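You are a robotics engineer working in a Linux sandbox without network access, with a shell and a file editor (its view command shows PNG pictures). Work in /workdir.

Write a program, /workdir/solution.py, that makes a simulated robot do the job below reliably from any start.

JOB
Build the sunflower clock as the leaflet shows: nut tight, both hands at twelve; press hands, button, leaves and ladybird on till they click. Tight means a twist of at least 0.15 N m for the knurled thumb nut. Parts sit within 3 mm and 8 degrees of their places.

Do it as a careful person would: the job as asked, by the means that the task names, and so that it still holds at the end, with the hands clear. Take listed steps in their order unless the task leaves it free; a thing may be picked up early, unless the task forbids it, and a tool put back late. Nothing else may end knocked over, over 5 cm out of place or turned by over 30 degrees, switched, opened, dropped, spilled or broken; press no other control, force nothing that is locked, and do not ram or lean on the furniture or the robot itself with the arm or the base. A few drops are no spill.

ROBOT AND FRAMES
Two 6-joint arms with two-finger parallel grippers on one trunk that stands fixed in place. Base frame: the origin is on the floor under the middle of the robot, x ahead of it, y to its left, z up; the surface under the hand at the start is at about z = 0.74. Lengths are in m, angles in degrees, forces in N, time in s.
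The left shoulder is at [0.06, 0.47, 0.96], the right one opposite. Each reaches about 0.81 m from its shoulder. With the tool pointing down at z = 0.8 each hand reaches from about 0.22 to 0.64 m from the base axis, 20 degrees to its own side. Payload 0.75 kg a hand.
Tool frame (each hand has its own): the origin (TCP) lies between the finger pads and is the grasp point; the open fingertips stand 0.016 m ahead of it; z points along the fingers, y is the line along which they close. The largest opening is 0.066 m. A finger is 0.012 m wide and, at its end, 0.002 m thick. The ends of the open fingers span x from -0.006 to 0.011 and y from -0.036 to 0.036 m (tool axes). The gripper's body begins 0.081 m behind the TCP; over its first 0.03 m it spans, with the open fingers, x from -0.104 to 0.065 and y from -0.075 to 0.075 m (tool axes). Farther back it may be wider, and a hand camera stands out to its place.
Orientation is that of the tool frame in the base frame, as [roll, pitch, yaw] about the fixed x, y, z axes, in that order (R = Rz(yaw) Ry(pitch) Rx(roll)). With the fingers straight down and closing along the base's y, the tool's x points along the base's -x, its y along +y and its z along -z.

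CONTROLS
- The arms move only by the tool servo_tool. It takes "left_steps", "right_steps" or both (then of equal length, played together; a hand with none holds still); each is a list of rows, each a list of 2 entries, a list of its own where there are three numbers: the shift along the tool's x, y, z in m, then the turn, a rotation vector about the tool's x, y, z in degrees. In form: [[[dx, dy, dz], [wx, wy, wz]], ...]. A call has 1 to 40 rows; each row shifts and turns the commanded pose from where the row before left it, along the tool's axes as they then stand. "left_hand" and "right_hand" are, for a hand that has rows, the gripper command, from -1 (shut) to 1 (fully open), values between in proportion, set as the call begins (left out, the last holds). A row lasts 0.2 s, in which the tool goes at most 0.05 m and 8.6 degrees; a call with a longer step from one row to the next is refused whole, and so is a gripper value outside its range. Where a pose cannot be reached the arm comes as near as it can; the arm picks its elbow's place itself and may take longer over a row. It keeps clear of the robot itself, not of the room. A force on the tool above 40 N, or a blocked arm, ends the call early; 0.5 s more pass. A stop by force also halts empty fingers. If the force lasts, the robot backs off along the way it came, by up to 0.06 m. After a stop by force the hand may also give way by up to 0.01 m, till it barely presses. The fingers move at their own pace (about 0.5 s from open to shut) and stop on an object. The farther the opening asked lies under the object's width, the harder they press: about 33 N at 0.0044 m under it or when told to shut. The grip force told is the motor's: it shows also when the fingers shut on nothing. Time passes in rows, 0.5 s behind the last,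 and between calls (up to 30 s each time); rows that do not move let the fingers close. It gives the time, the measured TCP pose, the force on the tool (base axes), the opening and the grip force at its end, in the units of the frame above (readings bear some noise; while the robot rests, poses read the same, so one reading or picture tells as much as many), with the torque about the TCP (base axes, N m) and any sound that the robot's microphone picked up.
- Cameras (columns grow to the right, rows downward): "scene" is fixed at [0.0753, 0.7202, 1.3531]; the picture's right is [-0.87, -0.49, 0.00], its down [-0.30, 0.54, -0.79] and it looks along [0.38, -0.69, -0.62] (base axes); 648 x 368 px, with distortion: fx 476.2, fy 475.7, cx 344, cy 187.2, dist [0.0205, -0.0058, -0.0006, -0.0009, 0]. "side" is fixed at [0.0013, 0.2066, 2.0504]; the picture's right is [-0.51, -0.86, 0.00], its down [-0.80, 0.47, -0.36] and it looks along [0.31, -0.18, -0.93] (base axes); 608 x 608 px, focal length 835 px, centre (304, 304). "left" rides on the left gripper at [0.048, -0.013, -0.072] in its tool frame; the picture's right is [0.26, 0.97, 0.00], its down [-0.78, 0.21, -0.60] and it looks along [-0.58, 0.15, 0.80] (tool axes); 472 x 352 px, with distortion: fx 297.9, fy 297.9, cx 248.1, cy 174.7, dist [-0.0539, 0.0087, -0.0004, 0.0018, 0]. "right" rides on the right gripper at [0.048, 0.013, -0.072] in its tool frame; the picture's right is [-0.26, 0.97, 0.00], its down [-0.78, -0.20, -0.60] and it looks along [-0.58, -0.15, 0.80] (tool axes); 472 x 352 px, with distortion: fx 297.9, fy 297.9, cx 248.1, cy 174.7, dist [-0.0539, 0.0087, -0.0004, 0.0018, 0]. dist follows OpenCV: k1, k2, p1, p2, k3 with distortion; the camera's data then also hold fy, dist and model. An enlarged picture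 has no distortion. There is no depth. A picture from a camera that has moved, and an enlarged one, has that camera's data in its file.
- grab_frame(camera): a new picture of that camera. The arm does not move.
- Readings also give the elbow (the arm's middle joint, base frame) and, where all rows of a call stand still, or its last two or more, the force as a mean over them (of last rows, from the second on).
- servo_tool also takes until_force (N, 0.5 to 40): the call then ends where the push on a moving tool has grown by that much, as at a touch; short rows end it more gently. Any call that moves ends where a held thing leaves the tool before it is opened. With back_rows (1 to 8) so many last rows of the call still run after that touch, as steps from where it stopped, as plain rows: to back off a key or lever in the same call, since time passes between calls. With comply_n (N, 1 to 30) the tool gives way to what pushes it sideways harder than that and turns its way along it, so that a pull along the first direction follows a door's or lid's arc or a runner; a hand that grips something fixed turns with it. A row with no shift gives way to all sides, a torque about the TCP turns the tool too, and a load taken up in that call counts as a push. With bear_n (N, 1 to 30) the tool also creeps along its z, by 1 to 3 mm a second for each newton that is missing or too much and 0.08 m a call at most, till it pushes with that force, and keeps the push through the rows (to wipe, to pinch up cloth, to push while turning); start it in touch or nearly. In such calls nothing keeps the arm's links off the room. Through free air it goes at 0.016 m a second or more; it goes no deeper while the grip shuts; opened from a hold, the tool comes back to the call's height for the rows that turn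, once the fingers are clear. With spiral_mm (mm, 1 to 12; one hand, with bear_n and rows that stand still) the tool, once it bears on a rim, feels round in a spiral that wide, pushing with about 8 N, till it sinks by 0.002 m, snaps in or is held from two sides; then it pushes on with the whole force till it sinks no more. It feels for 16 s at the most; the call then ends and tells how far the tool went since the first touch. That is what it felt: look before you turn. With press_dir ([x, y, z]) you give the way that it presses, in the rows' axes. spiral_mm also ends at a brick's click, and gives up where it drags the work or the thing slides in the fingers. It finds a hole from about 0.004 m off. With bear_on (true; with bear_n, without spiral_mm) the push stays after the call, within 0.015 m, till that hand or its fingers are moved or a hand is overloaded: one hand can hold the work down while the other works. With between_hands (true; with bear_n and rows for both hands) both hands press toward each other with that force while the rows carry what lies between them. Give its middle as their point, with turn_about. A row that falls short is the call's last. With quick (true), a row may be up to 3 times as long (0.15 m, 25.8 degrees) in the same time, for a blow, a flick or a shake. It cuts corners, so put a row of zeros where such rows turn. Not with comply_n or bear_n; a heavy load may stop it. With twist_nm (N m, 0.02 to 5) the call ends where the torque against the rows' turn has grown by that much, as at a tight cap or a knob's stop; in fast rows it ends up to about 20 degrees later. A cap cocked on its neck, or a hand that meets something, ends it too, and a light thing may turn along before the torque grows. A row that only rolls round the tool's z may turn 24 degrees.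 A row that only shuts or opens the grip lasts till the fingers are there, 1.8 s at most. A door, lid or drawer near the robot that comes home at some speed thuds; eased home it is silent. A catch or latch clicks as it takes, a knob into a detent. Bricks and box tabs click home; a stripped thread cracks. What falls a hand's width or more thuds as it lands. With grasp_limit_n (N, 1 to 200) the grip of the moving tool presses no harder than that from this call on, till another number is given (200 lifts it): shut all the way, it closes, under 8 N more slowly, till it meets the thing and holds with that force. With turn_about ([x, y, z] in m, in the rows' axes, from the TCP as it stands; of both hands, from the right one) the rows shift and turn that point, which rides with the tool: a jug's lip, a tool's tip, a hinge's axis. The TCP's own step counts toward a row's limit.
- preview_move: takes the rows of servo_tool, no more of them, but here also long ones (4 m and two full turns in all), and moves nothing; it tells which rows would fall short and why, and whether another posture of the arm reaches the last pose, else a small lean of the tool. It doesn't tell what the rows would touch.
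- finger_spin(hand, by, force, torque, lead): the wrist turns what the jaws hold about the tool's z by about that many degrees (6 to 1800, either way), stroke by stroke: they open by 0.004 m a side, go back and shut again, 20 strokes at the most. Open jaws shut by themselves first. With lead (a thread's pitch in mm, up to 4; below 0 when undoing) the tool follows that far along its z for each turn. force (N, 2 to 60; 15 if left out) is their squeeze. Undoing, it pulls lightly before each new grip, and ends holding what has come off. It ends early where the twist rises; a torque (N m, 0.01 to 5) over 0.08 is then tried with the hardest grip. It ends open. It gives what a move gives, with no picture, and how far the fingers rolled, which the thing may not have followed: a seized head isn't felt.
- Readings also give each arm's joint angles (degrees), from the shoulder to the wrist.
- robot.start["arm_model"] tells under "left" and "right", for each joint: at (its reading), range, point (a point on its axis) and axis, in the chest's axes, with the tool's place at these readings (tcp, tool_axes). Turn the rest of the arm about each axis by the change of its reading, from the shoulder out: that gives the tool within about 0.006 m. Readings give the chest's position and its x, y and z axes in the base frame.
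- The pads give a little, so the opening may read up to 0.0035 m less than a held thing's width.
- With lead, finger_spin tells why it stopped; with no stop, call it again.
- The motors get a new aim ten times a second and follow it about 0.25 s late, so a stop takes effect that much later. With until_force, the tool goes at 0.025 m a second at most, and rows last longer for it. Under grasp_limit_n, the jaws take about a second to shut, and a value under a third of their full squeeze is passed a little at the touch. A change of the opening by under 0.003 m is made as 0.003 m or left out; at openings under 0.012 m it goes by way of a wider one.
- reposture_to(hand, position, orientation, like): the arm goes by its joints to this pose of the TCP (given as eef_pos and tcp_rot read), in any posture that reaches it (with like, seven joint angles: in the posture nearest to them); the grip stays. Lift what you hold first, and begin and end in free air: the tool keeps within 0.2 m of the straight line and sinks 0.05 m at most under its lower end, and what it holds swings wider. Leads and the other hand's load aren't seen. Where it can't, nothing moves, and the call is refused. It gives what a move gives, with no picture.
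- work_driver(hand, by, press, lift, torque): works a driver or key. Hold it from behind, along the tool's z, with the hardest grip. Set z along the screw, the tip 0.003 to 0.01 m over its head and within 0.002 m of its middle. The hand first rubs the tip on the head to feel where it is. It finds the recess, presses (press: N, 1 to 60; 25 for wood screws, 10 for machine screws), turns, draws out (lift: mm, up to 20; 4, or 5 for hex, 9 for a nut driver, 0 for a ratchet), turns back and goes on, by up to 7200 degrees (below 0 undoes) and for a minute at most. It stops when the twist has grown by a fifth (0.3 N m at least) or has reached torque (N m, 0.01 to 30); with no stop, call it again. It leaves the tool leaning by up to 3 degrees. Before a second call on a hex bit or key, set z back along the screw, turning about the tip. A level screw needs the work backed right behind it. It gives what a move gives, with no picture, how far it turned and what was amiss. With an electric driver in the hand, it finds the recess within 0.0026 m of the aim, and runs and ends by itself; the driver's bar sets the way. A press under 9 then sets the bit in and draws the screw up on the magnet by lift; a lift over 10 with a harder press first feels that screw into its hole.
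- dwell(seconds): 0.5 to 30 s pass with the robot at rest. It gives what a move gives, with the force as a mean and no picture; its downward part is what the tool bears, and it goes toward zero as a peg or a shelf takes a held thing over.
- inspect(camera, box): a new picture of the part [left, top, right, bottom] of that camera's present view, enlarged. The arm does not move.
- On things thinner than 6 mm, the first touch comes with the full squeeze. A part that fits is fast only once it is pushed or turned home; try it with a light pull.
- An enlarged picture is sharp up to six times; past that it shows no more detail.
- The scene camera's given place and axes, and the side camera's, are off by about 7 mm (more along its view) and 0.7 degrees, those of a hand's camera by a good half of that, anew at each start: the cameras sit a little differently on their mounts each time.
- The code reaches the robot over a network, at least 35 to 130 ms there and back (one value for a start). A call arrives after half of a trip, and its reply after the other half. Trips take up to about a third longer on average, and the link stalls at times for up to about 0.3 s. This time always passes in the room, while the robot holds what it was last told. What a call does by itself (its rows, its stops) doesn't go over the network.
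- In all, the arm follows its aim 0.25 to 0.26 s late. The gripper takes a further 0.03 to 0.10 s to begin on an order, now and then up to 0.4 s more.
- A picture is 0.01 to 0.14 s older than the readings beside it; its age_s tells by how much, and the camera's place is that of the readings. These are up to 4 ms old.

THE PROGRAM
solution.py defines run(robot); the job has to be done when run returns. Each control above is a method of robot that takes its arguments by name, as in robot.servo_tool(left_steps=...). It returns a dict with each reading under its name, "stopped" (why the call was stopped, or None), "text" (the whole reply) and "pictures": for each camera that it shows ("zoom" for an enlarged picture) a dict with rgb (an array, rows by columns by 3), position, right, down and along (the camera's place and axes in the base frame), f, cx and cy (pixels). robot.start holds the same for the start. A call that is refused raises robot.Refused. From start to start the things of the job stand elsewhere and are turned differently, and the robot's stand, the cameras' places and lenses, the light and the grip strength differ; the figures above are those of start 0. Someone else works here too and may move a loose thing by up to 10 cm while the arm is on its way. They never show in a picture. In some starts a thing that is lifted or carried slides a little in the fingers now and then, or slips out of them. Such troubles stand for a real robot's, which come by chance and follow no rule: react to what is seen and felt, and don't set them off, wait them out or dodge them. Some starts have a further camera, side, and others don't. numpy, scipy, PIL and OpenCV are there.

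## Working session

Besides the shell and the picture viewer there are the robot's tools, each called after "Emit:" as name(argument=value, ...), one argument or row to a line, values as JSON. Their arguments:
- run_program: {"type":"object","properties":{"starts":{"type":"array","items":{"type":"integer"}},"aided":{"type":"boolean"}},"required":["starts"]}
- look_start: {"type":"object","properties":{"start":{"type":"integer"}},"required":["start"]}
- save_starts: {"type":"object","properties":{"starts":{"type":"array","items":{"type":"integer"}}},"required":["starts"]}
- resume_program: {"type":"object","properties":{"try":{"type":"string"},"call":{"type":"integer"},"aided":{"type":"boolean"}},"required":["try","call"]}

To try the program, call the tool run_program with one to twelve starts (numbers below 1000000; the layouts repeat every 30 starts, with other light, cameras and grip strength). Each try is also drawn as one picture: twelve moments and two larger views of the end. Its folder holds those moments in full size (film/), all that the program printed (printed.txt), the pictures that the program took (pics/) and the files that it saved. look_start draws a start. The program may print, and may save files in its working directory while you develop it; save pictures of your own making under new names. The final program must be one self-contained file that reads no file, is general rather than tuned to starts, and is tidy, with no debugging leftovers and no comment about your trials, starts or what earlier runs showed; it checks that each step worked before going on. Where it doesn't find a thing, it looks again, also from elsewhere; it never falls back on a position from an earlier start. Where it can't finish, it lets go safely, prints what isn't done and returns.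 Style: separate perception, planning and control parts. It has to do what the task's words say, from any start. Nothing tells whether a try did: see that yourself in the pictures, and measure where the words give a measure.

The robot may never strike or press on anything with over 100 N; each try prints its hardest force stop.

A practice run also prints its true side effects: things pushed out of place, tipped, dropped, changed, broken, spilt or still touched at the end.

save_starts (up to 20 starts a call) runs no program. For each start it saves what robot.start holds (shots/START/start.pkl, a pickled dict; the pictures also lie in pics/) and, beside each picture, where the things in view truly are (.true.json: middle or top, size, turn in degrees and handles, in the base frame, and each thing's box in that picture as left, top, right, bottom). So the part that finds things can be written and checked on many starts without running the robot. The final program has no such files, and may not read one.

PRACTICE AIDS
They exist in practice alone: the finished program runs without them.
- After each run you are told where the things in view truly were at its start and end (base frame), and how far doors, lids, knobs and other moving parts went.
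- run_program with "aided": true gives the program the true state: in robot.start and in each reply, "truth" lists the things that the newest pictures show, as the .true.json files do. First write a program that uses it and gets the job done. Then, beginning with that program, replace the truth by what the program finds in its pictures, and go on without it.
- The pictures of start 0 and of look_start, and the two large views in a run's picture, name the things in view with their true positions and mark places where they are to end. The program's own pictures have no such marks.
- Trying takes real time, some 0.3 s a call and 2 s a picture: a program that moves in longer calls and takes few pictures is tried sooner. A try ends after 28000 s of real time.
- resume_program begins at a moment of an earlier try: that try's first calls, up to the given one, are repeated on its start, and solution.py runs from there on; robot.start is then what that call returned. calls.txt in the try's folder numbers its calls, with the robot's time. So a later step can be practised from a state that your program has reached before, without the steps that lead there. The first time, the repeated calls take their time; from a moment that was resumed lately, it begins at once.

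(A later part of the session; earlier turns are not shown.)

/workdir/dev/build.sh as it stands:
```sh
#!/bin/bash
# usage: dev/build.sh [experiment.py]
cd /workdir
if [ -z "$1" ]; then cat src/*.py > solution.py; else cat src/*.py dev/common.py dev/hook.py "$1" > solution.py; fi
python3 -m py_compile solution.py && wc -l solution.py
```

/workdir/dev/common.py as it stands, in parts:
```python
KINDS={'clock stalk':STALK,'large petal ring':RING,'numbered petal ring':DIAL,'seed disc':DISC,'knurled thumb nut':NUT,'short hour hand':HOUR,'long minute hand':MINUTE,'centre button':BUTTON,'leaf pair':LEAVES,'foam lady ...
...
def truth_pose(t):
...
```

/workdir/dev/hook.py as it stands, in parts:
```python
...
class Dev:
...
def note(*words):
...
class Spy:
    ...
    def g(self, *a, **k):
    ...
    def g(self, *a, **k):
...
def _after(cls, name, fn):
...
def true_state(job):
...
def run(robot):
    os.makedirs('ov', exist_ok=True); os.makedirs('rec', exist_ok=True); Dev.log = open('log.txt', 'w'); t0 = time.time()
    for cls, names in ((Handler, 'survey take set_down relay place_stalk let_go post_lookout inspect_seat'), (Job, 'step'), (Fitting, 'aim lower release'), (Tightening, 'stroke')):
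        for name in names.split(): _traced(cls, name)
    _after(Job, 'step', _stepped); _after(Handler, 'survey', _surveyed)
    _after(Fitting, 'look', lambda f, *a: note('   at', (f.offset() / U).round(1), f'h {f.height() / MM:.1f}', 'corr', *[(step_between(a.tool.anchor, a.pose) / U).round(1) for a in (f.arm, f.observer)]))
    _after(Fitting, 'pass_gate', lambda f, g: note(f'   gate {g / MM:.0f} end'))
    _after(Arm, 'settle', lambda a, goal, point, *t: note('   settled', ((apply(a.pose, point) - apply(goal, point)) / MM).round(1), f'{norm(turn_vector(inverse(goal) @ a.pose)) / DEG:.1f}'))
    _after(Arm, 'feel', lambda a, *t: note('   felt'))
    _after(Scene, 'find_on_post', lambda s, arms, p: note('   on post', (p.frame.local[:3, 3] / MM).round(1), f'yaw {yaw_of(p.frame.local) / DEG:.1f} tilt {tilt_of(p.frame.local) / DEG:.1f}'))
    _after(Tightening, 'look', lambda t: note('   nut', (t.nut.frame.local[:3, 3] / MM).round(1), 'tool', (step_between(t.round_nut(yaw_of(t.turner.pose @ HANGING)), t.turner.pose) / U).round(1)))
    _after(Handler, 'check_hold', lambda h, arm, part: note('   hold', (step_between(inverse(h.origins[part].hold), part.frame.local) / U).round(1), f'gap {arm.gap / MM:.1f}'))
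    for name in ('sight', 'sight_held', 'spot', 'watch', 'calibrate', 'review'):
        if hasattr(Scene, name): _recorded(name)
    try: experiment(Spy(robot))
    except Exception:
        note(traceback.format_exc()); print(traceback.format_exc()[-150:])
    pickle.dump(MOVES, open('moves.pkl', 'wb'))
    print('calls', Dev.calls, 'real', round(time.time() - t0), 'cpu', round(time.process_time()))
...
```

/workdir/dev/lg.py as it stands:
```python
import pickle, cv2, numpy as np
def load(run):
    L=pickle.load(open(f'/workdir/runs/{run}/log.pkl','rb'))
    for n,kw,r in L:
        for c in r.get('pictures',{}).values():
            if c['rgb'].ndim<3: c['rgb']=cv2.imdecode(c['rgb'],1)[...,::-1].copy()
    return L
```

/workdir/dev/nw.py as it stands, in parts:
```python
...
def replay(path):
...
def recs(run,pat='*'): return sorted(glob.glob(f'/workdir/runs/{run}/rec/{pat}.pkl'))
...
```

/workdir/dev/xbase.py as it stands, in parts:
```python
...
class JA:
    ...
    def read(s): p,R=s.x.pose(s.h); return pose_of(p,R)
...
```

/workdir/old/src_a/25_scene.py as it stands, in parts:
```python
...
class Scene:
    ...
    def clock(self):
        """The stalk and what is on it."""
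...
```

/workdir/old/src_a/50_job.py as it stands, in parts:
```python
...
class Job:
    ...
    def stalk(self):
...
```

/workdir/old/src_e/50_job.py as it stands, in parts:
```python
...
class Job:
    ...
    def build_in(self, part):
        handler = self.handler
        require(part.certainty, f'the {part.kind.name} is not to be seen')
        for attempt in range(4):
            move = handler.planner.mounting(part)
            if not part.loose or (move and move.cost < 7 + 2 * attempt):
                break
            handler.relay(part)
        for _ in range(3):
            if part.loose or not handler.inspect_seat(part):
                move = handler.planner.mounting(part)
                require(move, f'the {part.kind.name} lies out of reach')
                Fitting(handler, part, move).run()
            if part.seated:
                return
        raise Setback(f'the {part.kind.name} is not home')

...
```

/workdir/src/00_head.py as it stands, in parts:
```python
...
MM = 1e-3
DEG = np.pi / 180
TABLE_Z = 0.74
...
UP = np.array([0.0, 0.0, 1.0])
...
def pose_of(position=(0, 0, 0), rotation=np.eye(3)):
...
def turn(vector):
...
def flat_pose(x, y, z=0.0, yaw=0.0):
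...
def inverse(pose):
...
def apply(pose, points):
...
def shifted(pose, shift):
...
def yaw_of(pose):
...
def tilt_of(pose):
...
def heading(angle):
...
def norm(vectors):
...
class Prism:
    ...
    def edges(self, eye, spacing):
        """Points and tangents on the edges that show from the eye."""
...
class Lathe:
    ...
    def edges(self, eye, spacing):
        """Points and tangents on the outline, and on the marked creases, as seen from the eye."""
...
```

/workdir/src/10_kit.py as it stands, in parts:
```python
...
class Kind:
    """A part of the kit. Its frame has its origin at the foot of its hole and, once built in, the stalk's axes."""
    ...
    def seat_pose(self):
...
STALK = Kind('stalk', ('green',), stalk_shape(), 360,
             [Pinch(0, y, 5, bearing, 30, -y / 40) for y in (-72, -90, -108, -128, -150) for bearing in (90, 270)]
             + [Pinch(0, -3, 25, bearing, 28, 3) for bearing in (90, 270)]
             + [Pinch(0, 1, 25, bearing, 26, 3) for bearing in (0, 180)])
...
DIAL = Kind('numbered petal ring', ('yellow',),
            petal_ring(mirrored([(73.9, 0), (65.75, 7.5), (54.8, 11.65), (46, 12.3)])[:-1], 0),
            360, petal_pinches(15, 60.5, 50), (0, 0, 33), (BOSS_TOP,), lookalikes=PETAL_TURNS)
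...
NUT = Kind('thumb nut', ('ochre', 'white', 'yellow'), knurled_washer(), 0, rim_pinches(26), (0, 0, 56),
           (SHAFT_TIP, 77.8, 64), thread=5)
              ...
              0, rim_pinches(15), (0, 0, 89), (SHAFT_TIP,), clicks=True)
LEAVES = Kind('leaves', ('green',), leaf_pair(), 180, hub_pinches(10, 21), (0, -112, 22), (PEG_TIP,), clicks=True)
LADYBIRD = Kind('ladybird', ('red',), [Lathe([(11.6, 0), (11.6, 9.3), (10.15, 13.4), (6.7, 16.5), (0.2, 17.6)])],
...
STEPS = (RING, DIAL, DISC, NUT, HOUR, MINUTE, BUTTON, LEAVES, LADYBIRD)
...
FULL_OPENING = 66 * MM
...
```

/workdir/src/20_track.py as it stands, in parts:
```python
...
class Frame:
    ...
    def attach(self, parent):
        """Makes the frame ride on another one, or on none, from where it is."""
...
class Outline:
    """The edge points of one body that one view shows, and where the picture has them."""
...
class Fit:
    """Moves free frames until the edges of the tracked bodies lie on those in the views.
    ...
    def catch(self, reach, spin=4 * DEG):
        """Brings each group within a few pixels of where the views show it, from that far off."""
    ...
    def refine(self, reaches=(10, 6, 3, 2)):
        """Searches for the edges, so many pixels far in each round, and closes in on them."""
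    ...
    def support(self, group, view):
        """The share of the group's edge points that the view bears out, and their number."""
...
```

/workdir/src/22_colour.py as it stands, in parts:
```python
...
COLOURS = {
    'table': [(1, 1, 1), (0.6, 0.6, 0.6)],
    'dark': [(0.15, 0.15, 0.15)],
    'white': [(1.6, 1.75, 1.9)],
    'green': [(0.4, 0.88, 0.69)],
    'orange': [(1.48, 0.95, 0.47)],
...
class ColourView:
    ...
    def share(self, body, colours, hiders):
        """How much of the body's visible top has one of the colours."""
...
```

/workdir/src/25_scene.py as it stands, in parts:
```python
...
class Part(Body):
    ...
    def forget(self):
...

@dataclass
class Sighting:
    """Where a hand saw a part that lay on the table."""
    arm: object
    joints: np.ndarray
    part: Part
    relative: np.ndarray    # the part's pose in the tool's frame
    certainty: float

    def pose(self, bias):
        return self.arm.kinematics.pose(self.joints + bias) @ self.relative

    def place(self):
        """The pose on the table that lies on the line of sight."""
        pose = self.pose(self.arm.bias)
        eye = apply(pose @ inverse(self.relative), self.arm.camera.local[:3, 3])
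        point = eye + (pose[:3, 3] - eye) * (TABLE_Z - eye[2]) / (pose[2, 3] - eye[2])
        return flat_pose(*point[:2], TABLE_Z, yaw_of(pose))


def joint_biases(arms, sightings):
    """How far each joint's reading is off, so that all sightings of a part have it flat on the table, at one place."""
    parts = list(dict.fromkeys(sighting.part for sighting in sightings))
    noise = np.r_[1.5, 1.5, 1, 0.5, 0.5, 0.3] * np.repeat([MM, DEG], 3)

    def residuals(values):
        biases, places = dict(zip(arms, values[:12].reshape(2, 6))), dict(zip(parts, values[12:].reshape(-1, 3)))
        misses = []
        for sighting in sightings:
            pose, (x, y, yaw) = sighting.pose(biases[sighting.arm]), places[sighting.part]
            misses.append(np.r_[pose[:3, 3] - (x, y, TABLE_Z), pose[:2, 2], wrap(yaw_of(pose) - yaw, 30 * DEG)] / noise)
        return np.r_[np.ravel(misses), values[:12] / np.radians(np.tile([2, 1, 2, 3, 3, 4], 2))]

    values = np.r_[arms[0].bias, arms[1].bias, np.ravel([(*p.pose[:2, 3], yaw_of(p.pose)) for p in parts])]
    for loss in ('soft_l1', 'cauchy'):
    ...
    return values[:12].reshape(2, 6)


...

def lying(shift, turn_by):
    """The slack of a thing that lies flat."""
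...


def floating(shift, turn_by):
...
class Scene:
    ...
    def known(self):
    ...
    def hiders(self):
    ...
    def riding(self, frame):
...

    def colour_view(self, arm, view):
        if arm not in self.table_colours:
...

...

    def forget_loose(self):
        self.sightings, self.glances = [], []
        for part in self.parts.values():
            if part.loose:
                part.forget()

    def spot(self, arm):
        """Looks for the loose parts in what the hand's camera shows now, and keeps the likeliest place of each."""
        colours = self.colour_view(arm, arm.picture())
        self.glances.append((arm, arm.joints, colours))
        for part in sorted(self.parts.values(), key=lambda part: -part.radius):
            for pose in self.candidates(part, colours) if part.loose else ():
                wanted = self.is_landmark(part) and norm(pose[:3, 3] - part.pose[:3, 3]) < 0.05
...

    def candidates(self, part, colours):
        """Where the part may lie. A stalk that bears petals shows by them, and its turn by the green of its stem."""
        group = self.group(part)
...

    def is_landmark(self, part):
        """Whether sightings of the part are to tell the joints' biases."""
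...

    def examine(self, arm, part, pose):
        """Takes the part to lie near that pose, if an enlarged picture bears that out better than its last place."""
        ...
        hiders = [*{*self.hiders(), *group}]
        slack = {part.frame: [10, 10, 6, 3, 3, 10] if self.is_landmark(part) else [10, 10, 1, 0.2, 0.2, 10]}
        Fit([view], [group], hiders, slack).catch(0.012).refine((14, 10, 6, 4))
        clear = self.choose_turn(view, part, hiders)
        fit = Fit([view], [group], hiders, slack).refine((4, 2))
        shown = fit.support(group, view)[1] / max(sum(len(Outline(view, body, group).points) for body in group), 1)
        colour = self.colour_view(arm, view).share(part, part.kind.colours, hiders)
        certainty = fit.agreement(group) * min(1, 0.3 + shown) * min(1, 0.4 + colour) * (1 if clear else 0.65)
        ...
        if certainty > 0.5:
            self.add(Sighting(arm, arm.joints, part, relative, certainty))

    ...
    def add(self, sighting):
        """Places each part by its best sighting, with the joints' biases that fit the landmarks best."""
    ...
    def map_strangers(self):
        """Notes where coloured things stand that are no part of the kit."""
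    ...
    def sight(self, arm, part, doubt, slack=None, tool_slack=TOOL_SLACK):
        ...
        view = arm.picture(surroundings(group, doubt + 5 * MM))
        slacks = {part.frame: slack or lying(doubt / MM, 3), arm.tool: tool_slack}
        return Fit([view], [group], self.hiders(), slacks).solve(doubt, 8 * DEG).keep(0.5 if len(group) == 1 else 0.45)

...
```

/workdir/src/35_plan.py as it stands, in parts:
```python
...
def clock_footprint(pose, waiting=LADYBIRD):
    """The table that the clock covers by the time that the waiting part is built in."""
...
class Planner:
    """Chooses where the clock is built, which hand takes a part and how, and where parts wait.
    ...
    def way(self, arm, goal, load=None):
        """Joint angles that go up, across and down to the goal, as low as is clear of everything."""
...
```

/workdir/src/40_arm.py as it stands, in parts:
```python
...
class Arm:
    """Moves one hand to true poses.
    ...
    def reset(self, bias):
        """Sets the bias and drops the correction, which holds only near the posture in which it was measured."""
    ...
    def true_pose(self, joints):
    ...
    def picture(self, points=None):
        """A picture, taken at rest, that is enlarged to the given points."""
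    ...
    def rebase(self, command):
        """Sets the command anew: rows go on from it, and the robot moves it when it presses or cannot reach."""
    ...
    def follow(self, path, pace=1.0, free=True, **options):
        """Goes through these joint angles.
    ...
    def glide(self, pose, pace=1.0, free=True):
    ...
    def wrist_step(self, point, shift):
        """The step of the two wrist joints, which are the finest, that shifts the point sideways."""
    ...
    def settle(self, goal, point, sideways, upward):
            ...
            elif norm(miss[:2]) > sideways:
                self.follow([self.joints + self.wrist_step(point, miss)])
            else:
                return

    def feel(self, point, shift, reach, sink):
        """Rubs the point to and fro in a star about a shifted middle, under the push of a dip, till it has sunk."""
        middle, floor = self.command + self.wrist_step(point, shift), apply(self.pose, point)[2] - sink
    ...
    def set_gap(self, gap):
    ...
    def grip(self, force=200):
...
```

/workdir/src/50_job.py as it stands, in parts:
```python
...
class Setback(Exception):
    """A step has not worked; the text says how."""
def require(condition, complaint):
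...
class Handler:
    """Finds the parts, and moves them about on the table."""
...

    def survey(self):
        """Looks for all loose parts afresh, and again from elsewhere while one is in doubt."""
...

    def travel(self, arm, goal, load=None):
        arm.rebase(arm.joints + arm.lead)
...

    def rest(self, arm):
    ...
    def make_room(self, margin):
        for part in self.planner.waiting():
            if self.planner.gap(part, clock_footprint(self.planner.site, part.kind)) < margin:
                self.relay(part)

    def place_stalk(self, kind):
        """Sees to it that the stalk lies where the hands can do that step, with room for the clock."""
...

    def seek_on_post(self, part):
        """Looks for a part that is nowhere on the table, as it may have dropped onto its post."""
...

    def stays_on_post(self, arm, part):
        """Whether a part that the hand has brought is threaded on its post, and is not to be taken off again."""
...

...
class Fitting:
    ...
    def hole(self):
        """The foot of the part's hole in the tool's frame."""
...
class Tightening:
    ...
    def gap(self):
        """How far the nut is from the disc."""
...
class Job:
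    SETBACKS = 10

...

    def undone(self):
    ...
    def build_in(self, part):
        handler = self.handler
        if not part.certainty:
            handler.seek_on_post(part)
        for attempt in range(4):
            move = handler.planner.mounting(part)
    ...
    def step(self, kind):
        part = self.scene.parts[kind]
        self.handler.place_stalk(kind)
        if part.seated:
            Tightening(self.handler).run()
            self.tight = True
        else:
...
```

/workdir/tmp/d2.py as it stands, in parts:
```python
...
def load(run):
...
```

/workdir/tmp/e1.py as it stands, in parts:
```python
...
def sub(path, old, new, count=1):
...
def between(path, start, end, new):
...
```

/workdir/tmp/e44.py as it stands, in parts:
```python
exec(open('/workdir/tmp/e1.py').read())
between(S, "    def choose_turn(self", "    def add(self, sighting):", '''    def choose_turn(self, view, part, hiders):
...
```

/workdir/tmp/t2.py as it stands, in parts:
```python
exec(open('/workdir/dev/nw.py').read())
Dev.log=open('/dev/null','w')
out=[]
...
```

```bash
cd /workdir; cat dev/nw.py; cat > tmp/c1.py <<'E'
exec(open('/workdir/dev/nw.py').read())
import collections
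Dev.log=open('/dev/null','w')
ims=[]
for run in sys.argv[1:]:
    for what in ('thumb','button'):
        f=[f for f in recs(run) if f'watch_{what}' in f][0]
        name,state,shots,truth=pickle.load(open(f,'rb'))
        views=[]
        _p=Arm.picture
        def pic(self,*a):
            v=_p(self,*a); views.append((self,v)); return v
        Arm.picture=pic
        r,scene,args=replay(f); Arm.picture=_p
        part=args[1]
        for arm,v in views[:2]:
            c=scene.colour_view(arm,v)
            out=[]
            for p in (part,scene.parts[DIAL]):
                out.append({n:round(c.share(p,[n],scene.hiders()),2) for n in COLOURS if c.share(p,[n],scene.hiders())>0.04})
            print(run,what,arm.side,*out)
E
python3 tmp/c1.py 033_start31 033_start32 033_start35 033_start39 033_start53 032_start4 2>&1 | sed 's/np.float64//g'
```

```text
import sys,json,pickle,glob; sys.path.insert(0,'/workdir/dev')
from lg import *; from mont import montage
for f in sorted(glob.glob('/workdir/src/*.py')): exec(compile(open(f).read(),f,'exec'))
exec(open('/workdir/dev/common.py').read())
np.set_printoptions(precision=2,suppress=True,linewidth=200)
def layout(s):
    T={}
    for f in glob.glob(f'/workdir/shots/{s%30}/pics/*.true.json'):
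        d=json.load(open(f))
        for t in (d if isinstance(d,list) else d.get('things',d)): T[t['name']]=t
    return T
def undist(c):
    K=np.array([[c['f'],0,c['cx']-0.5],[0,c.get('fy',c['f']),c['cy']-0.5],[0,0,1]]); K2=K.copy(); K2[1,1]=c['f']
    d=dict(c); d['rgb']=cv2.undistort(c['rgb'],K,np.array(c['dist']),None,K2); return d
class Fake:
    Refused=KeyError
    def __init__(s,n): s.start=pickle.load(open(f'/workdir/shots/{n}/start.pkl','rb'))
exec(open('/workdir/dev/hook.py').read())
import os
Dev.log=sys.stdout; OVS=[]
def _overlay(fit,label): OVS.append(_picture(fit,label))
_note=Arm.note
Arm.note=lambda s,r: r and _note(s,r)
class Replay:
    Refused=KeyError
    def __init__(s,shots): s.shots=[dict(p,rgb=cv2.imdecode(p['rgb'],1)) if 'rgb' in p else p for p in shots]; s.k=0
    def dwell(s,**kw):
        if 'rgb' in s.shots[s.k]: return None
        s.k+=1; return s.shots[s.k-1]
    def inspect(s,**kw): s.k+=1; return {'pictures':{'zoom':s.shots[s.k-1]}}
def record(path):
    name,state,shots,truth=pickle.load(open(path,'rb')); r=Replay(shots); scene,a,k=loads(state,r)
    return name,scene,a,k,r,truth
def replay(path):
    name,scene,a,k,r,truth=record(path); return getattr(scene,name)(*a,**k),scene,a
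def recs(run,pat='*'): return sorted(glob.glob(f'/workdir/runs/{run}/rec/{pat}.pkl'))
class Cropper:
    """Answers inspect from one recorded full picture."""
    def __init__(s): s.shot=None
    def dwell(s,**kw): return None
    def inspect(s,camera,box):
        p=dict(s.shot); H,W=p['rgb'].shape[:2]; l,t,r,b=box; z=min(W/(r-l),H/(b-t))
        p['rgb']=cv2.warpAffine(p['rgb'],np.array([[z,0,(0.5-l)*z-0.5],[0,z,(0.5-t)*z-0.5]]),(int((r-l)*z),int((b-t)*z)),flags=cv2.INTER_CUBIC)
        p.update(f=p['f']*z,cx=(p['cx']-l)*z,cy=(p['cy']-t)*z); return {'pictures':{'zoom':p}}
033_start31 thumb right {'yellow': (0.04), 'ochre': (0.93)} {'yellow': (0.92)}
033_start31 thumb left {'brown': (0.46), 'ochre': (0.54)} {'yellow': (0.82), 'ochre': (0.1)}
033_start31 button left {'dark': (0.07), 'orange': (0.23), 'yellow': (0.05), 'brown': (0.3), 'ochre': (0.33)} {'yellow': (0.92), 'ochre': (0.05)}
033_start31 button right {} {}
033_start32 thumb left {'ochre': (0.96)} {'yellow': (0.92)}
033_start32 thumb right {'table': (0.05), 'orange': (0.13), 'brown': (0.74), 'ochre': (0.07)} {'yellow': (0.84), 'ochre': (0.13)}
033_start32 button left {'orange': (0.3), 'yellow': (0.09), 'brown': (0.28), 'ochre': (0.33)} {'yellow': (0.92), 'ochre': (0.04)}
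033_start32 button right {'table': (0.33), 'dark': (0.19), 'orange': (0.19), 'brown': (0.11), 'ochre': (0.19)} {}
033_start35 thumb right {'ochre': (0.96)} {'yellow': (0.92)}
033_start35 thumb left {'table': (0.24), 'ochre': (0.68)} {'yellow': (0.8), 'ochre': (0.16)}
033_start35 button right {'dark': (0.05), 'orange': (0.33), 'brown': (0.28), 'ochre': (0.33)} {'yellow': (0.89), 'ochre': (0.07)}
033_start35 button left {'dark': (0.21), 'brown': (0.36), 'ochre': (0.43)} {'yellow': (0.14)}
033_start39 thumb right {'yellow': (0.04), 'ochre': (0.94)} {'yellow': (0.92), 'ochre': (0.04)}
033_start39 thumb left {'table': (0.11), 'brown': (0.7), 'ochre': (0.09), 'slate': (0.06)} {'yellow': (0.81), 'ochre': (0.13)}
033_start39 button right {'orange': (0.33), 'yellow': (0.12), 'brown': (0.16), 'ochre': (0.37)} {'yellow': (0.93)}
033_start39 button left {'dark': (0.19)} {'yellow': (0.12)}
033_start53 thumb right {'orange': (0.6), 'ochre': (0.38)} {'yellow': (0.92), 'ochre': (0.05)}
033_start53 thumb left {'dark': (0.16), 'orange': (0.05), 'brown': (0.72), 'ochre': (0.05)} {'yellow': (0.79), 'ochre': (0.16)}
033_start53 button right {'orange': (0.3), 'yellow': (0.09), 'brown': (0.35), 'ochre': (0.23)} {'yellow': (0.9), 'ochre': (0.07)}
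033_start53 button left {'table': (0.19), 'dark': (0.19)} {'yellow': (0.07)}
032_start4 thumb right {'ochre': (0.96)} {'yellow': (0.93)}
032_start4 thumb left {'table': (0.2), 'brown': (0.07), 'ochre': (0.64), 'slate': (0.07)} {'yellow': (0.82), 'ochre': (0.14)}
032_start4 button left {'table': (0.05), 'dark': (0.05), 'orange': (0.3), 'brown': (0.3), 'ochre': (0.28)} {'yellow': (0.91), 'ochre': (0.05)}
032_start4 button right {'table': (0.37), 'dark': (0.19), 'brown': (0.19)} {}
```

```bash
cd /workdir; python3 - <<'E'
exec(open('/workdir/tmp/e1.py').read())
# --- job
sub(J, """        if not part.certainty:
            handler.seek_on_post(part)
        for attempt""", """        require(part.certainty, f'the {part.kind.name} is not to be seen')
        for attempt""")
between(J, "    def seek_on_post(self, part):", "    def stays_on_post", "")
between(J, "    def survey(self):", "    def travel(self", '''    def tour(self, viewpoints, look):
        for arm in self.arms:
            for viewpoint in viewpoints:
                arm.glide(Planner.viewpoint(arm, *viewpoint))
                look(arm)
            arm.glide(Planner.viewpoint(arm, *self.REST))

    def survey(self):
        """Looks for all loose parts afresh. While one is in doubt it looks from elsewhere, and then on top of the others."""
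        scene = self.scene
        for arm in self.arms:
            self.rest(arm)
            arm.set_gap(FULL_OPENING)
        scene.forget_loose()
        looks = (scene.spot, scene.spot_aloft) if self.planner else (scene.spot,)
        for look, viewpoints in itertools.product(looks, self.VIEWPOINTS):
            if scene.doubtful():
                self.tour(viewpoints, look)
        require(scene.stalk.certainty, 'the stalk is not to be seen')
        scene.biases_known = True
        scene.map_strangers()
        self.planner = self.planner or Planner(scene)

''')
sub(J, """            if self.planner.gap(part, clock_footprint(self.planner.site, part.kind)) < margin:""",
"""            if is_aloft(part.pose) or self.planner.gap(part, clock_footprint(self.planner.site, part.kind)) < margin:""")
sub(J, """        part = self.scene.parts[kind]
        self.handler.place_stalk(kind)
""", """        part = self.scene.parts[kind]
        if part.loose and self.scene.is_round_post(part):
            part.frame.attach(self.scene.stalk.frame)
        self.handler.place_stalk(kind)
""")
sub(J, "    SETBACKS = 10", "    SETBACKS = 14")
sub(K, "LEAVES = Kind('leaves',", "LEAVES = Kind('leaf pair',")
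# --- arm
sub(A, """                self.follow([self.joints + self.wrist_step(point, miss)])
            else:
                return
""", """                self.follow([self.joints + self.wrist_step(point, miss)])
            else:
                return
            if self.reply['stopped']:
                return
""")
# --- scene
sub(S, '''@dataclass
class Sighting:
    """Where a hand saw a part that lay on the table."""''', '''def is_aloft(pose):
    """Whether a loose part at that pose lies on or against another thing."""
    return pose[2, 3] > TABLE_Z + 5 * MM or tilt_of(pose) > 4 * DEG


def along_sight(eye, point, height):
    """The point at that height above the table that lies behind or before the given one."""
    return eye + (point - eye) * (TABLE_Z + height - eye[2]) / (point[2] - eye[2])


@dataclass
class Sighting:
    """Where a hand saw a loose part."""''')
sub(S, """    certainty: float

    def pose(self, bias):""", """    certainty: float
    maybe_aloft: bool

    def pose(self, bias):""")
between(S, "    def place(self):", "def joint_biases", '''    def place(self):
        """The part's pose. One that lies on the table is where the line of sight meets that."""
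        pose = self.pose(self.arm.bias)
        if self.maybe_aloft and is_aloft(pose):
            return pose
        eye = apply(pose @ inverse(self.relative), self.arm.camera.local[:3, 3])
        return flat_pose(*along_sight(eye, pose[:3, 3], 0), yaw_of(pose))


''')
sub(S, '''def lying(shift, turn_by):''', '''def perches(base):
    """Level poses, spread over the top of a part."""
    return [pose_of(top) for top in {tuple(np.round(top / 0.014)): top for top in apply(base.pose, base.kind.skin)}.values()]


def slants(part, pose, eye):
    """Poses in which the part looks about as it does in the given one: nearer or farther, level or leaning."""
    leans = [np.eye(3), *(turn(14 * DEG * heading(angle)) for angle in np.arange(6) * np.pi / 3)]
    return [pose_of(along_sight(eye, apply(pose, part.middle), height), lean @ pose[:3, :3]) @ pose_of(-part.middle)
            for height, lean in itertools.product(np.arange(0.015, 0.1, 0.02), leans)]


def lying(shift, turn_by):''')
sub(S, '''    def colour_view(self, arm, view):''', '''    def is_round_post(self, part):
        """Whether the part lies so near the axis of its post that this must go through its hole."""
        pose = inverse(self.stalk.pose) @ part.pose
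        return part.certainty > 0 and norm((pose - part.kind.seat_pose())[:2, 3]) < max(0.2 * part.radius, 7 * MM)

    def colour_view(self, arm, view):''')
between(S, "    def forget_loose(self):", "    def spot(self, arm):", '''    def forget_loose(self):
        """Forgets the loose parts. The stalk, which others may hide, counts as lying where it did till it is seen."""
        self.sightings, self.glances = [], []
        self.stalk.certainty = min(self.stalk.certainty, 0.3)
        for part in self.parts.values():
            if part.loose and part is not self.stalk:
                part.forget()

    def doubtful(self):
        return [part for part in self.parts.values() if part.loose and part.certainty < 0.7]

''')
sub(S, '''    def candidates(self, part, colours):''', '''    def spot_aloft(self, arm):
        """Looks for doubtful parts on or against others: by their colour and, as brass hardly shows on yellow, by edges."""
        for part in self.doubtful():
            if self.riding(part.frame):
                continue
            colours = self.colour_view(arm, arm.picture())
            searches = [slants(part, shifted(pose, 0.03 * UP), colours.view.eye())
                        for pose in colours.candidates(part.kind, 0.03)[:2]]
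            if 'ochre' in part.kind.colours:
                searches += [perches(base) for base in self.known() if base.radius > 0.025]
            for poses in searches:
                if part in self.doubtful():
                    self.try_poses(arm, part, poses)

    def try_poses(self, arm, part, poses):
        """Fits the part from each of these poses, and examines the best outcome."""
        before, hiders, trials = part.frame.local, [*{*self.hiders(), part}], []
        view = arm.picture(np.vstack([apply(pose, part.hull) for pose in poses]))
        for pose in poses:
            part.frame.local = pose
            fit = Fit([view], [[part]], hiders, {part.frame: floating(8, 8)}).catch(0.012).refine((10, 6, 3))
            trials.append((fit.agreement([part]), part.pose))
        part.frame.local = before
        agreement, pose = max(trials, key=lambda trial: trial[0])
        if agreement > 0.45:
            self.examine(arm, part, pose, maybe_aloft=True)

    def candidates(self, part, colours):''')
sub(S, "    def examine(self, arm, part, pose):", "    def examine(self, arm, part, pose, maybe_aloft=False):")
sub(S, """        slack = {part.frame: [10, 10, 6, 3, 3, 10] if self.is_landmark(part) else [10, 10, 1, 0.2, 0.2, 10]}
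""", """        rise, lean = (8, 8) if maybe_aloft else (6, 3) if self.is_landmark(part) else (1, 0.2)
        slack = {part.frame: [10, 10, rise, lean, lean, 10]}
""")
sub(S, """        shown = fit.support(group, view)[1] / max(sum(len(Outline(view, body, group).points) for body in group), 1)
""", """        whole = sum(len(Outline(view, body, [part, *self.riding(part.frame)]).points) for body in group)
        shown = fit.support(group, view)[1] / max(whole, 1)
""")
sub(S, "self.add(Sighting(arm, arm.joints, part, relative, certainty))", "self.add(Sighting(arm, arm.joints, part, relative, certainty, maybe_aloft))")
sub(S, """        slacks = {part.frame: slack or lying(doubt / MM, 3), arm.tool: tool_slack}
""", """        slacks = {part.frame: slack or (floating if is_aloft(part.pose) else lying)(doubt / MM, 3), arm.tool: tool_slack}
""")
E
grep -n "leav" dev/*.py tmp/e1.py | head
```

```text
dev/params.py:45:     leaves=[Prism(circle(a.leaf_hub,32),[circle(a.leaf_hole,24)],0,a.leaf_hub_t)]+[Prism(rot(leaf,k*DEG),[],0,a.leaf_t) for k in (10,190)])
dev/params.py:46:NAMES={'clock stalk':'stalk','large petal ring':'ring','numbered petal ring':'dial','seed disc':'disc','knurled thumb nut':'nut','short hour hand':'hour','long minute hand':'minute','centre button':'button','leaf pair':'leaves','foam ladybird':'ladybird'}
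```

```bash
cd /workdir; python3 - <<'E'
exec(open('/workdir/tmp/e1.py').read())
sub(J, "for look, viewpoints in itertools.product(looks, self.VIEWPOINTS):", "for viewpoints, look in itertools.product(self.VIEWPOINTS, looks):")
sub(J, "While one is in doubt it looks from elsewhere, and then on top of the others.", "While one is in doubt it looks on top of the others, and from elsewhere.")
sub('/workdir/dev/hook.py', "for name in ('sight', 'sight_held', 'spot',", "for name in ('sight', 'sight_held', 'spot', 'spot_aloft',")
sub('/workdir/dev/hook.py', """    _after(Arm, 'feel',""", """    _after(Scene, 'add', lambda s, g: g.maybe_aloft and note('   aloft', g.part.kind.name, f'{g.certainty:.2f}', ((inverse(s.stalk.pose) @ g.place())[:3, 3] / MM).round(1), f'yaw {yaw_of(inverse(s.stalk.pose) @ g.place()) / DEG:.0f} tilt {tilt_of(g.place()) / DEG:.0f}'))
    _after(Arm, 'feel',""")
E
cat > dev/x1.py <<'E'
def experiment(robot):
    """Drops parts on the way to the clock."""
    rng = np.random.default_rng(int(abs(sum(robot.start['left_eef_pos']) + sum(robot.start['right_tcp_rot'])) * 1e4))
    todo = [k for k in STEPS if rng.random() < (0.8 if k is NUT else 0.55)]
    note('inject', [k.name for k in todo])
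    Job.SETBACKS = 30
    job = Job(robot); travel = Handler.travel; step = Job.step; state = dict(since=0, left=99)
    def dropping(self, arm, goal, load=None):
        if load is None or load.kind not in todo or sys._getframe(1).f_code.co_name != 'run':
            return travel(self, arm, goal, load)
        todo.remove(load.kind)
        arm.rebase(arm.joints + arm.lead); arm.reset(arm.bias)
        path = self.planner.way(arm, goal, load); post = (self.scene.stalk.pose @ load.kind.seat_pose())[:3, 3]
        away = [norm(((arm.true_pose(j) @ load.frame.local)[:3, 3] - post)[:2]) for j in path]
        wanted = rng.uniform(0.005, 0.13 if load.radius > 0.05 else 0.09)
        k = next(i for i, d in enumerate(away) if d < wanted or i == len(away) - 1)
        arm.follow(path[:k + 1]); h = load.pose[2, 3] - TABLE_Z
        arm.set_gap(FULL_OPENING); arm.grip()
        robot.grab_frame(camera='scene')
        T = {KINDS[n]: t for n, t in Dev.truth.items() if n in KINDS}; t = T[load.kind]; r = inverse(truth_pose(T[STALK])) @ truth_pose(t)
        note('DROP', load.kind.name, f'from {away[k] / MM:.0f} h {h / MM:.0f} ->', (r[:3, 3] / MM).round(0), f'r {norm(r[:2, 3]) / MM:.0f} yaw {yaw_of(r) / DEG:.0f} tilt', t['tilt'], 'age', Dev.calls - t['call'])
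        raise Setback('dropped')
    Handler.travel = dropping
    attempt = Job.attempt
    def counting(self, action, *a):
        ok = attempt(self, action, *a)
        if action == self.build and not ok:
            left = len(self.undone()) + len(todo)
            state['since'] = state['since'] + 1 if left == state['left'] else 0; state['left'] = left
            if state['since'] >= 2: raise RuntimeError('no progress')
        return ok
    Job.attempt = counting
    try: job.run()
    finally:
        Dev.current = None
        if Dev.truth: true_state(job)
E
dev/build.sh dev/x1.py
```

```text
2582 solution.py
```

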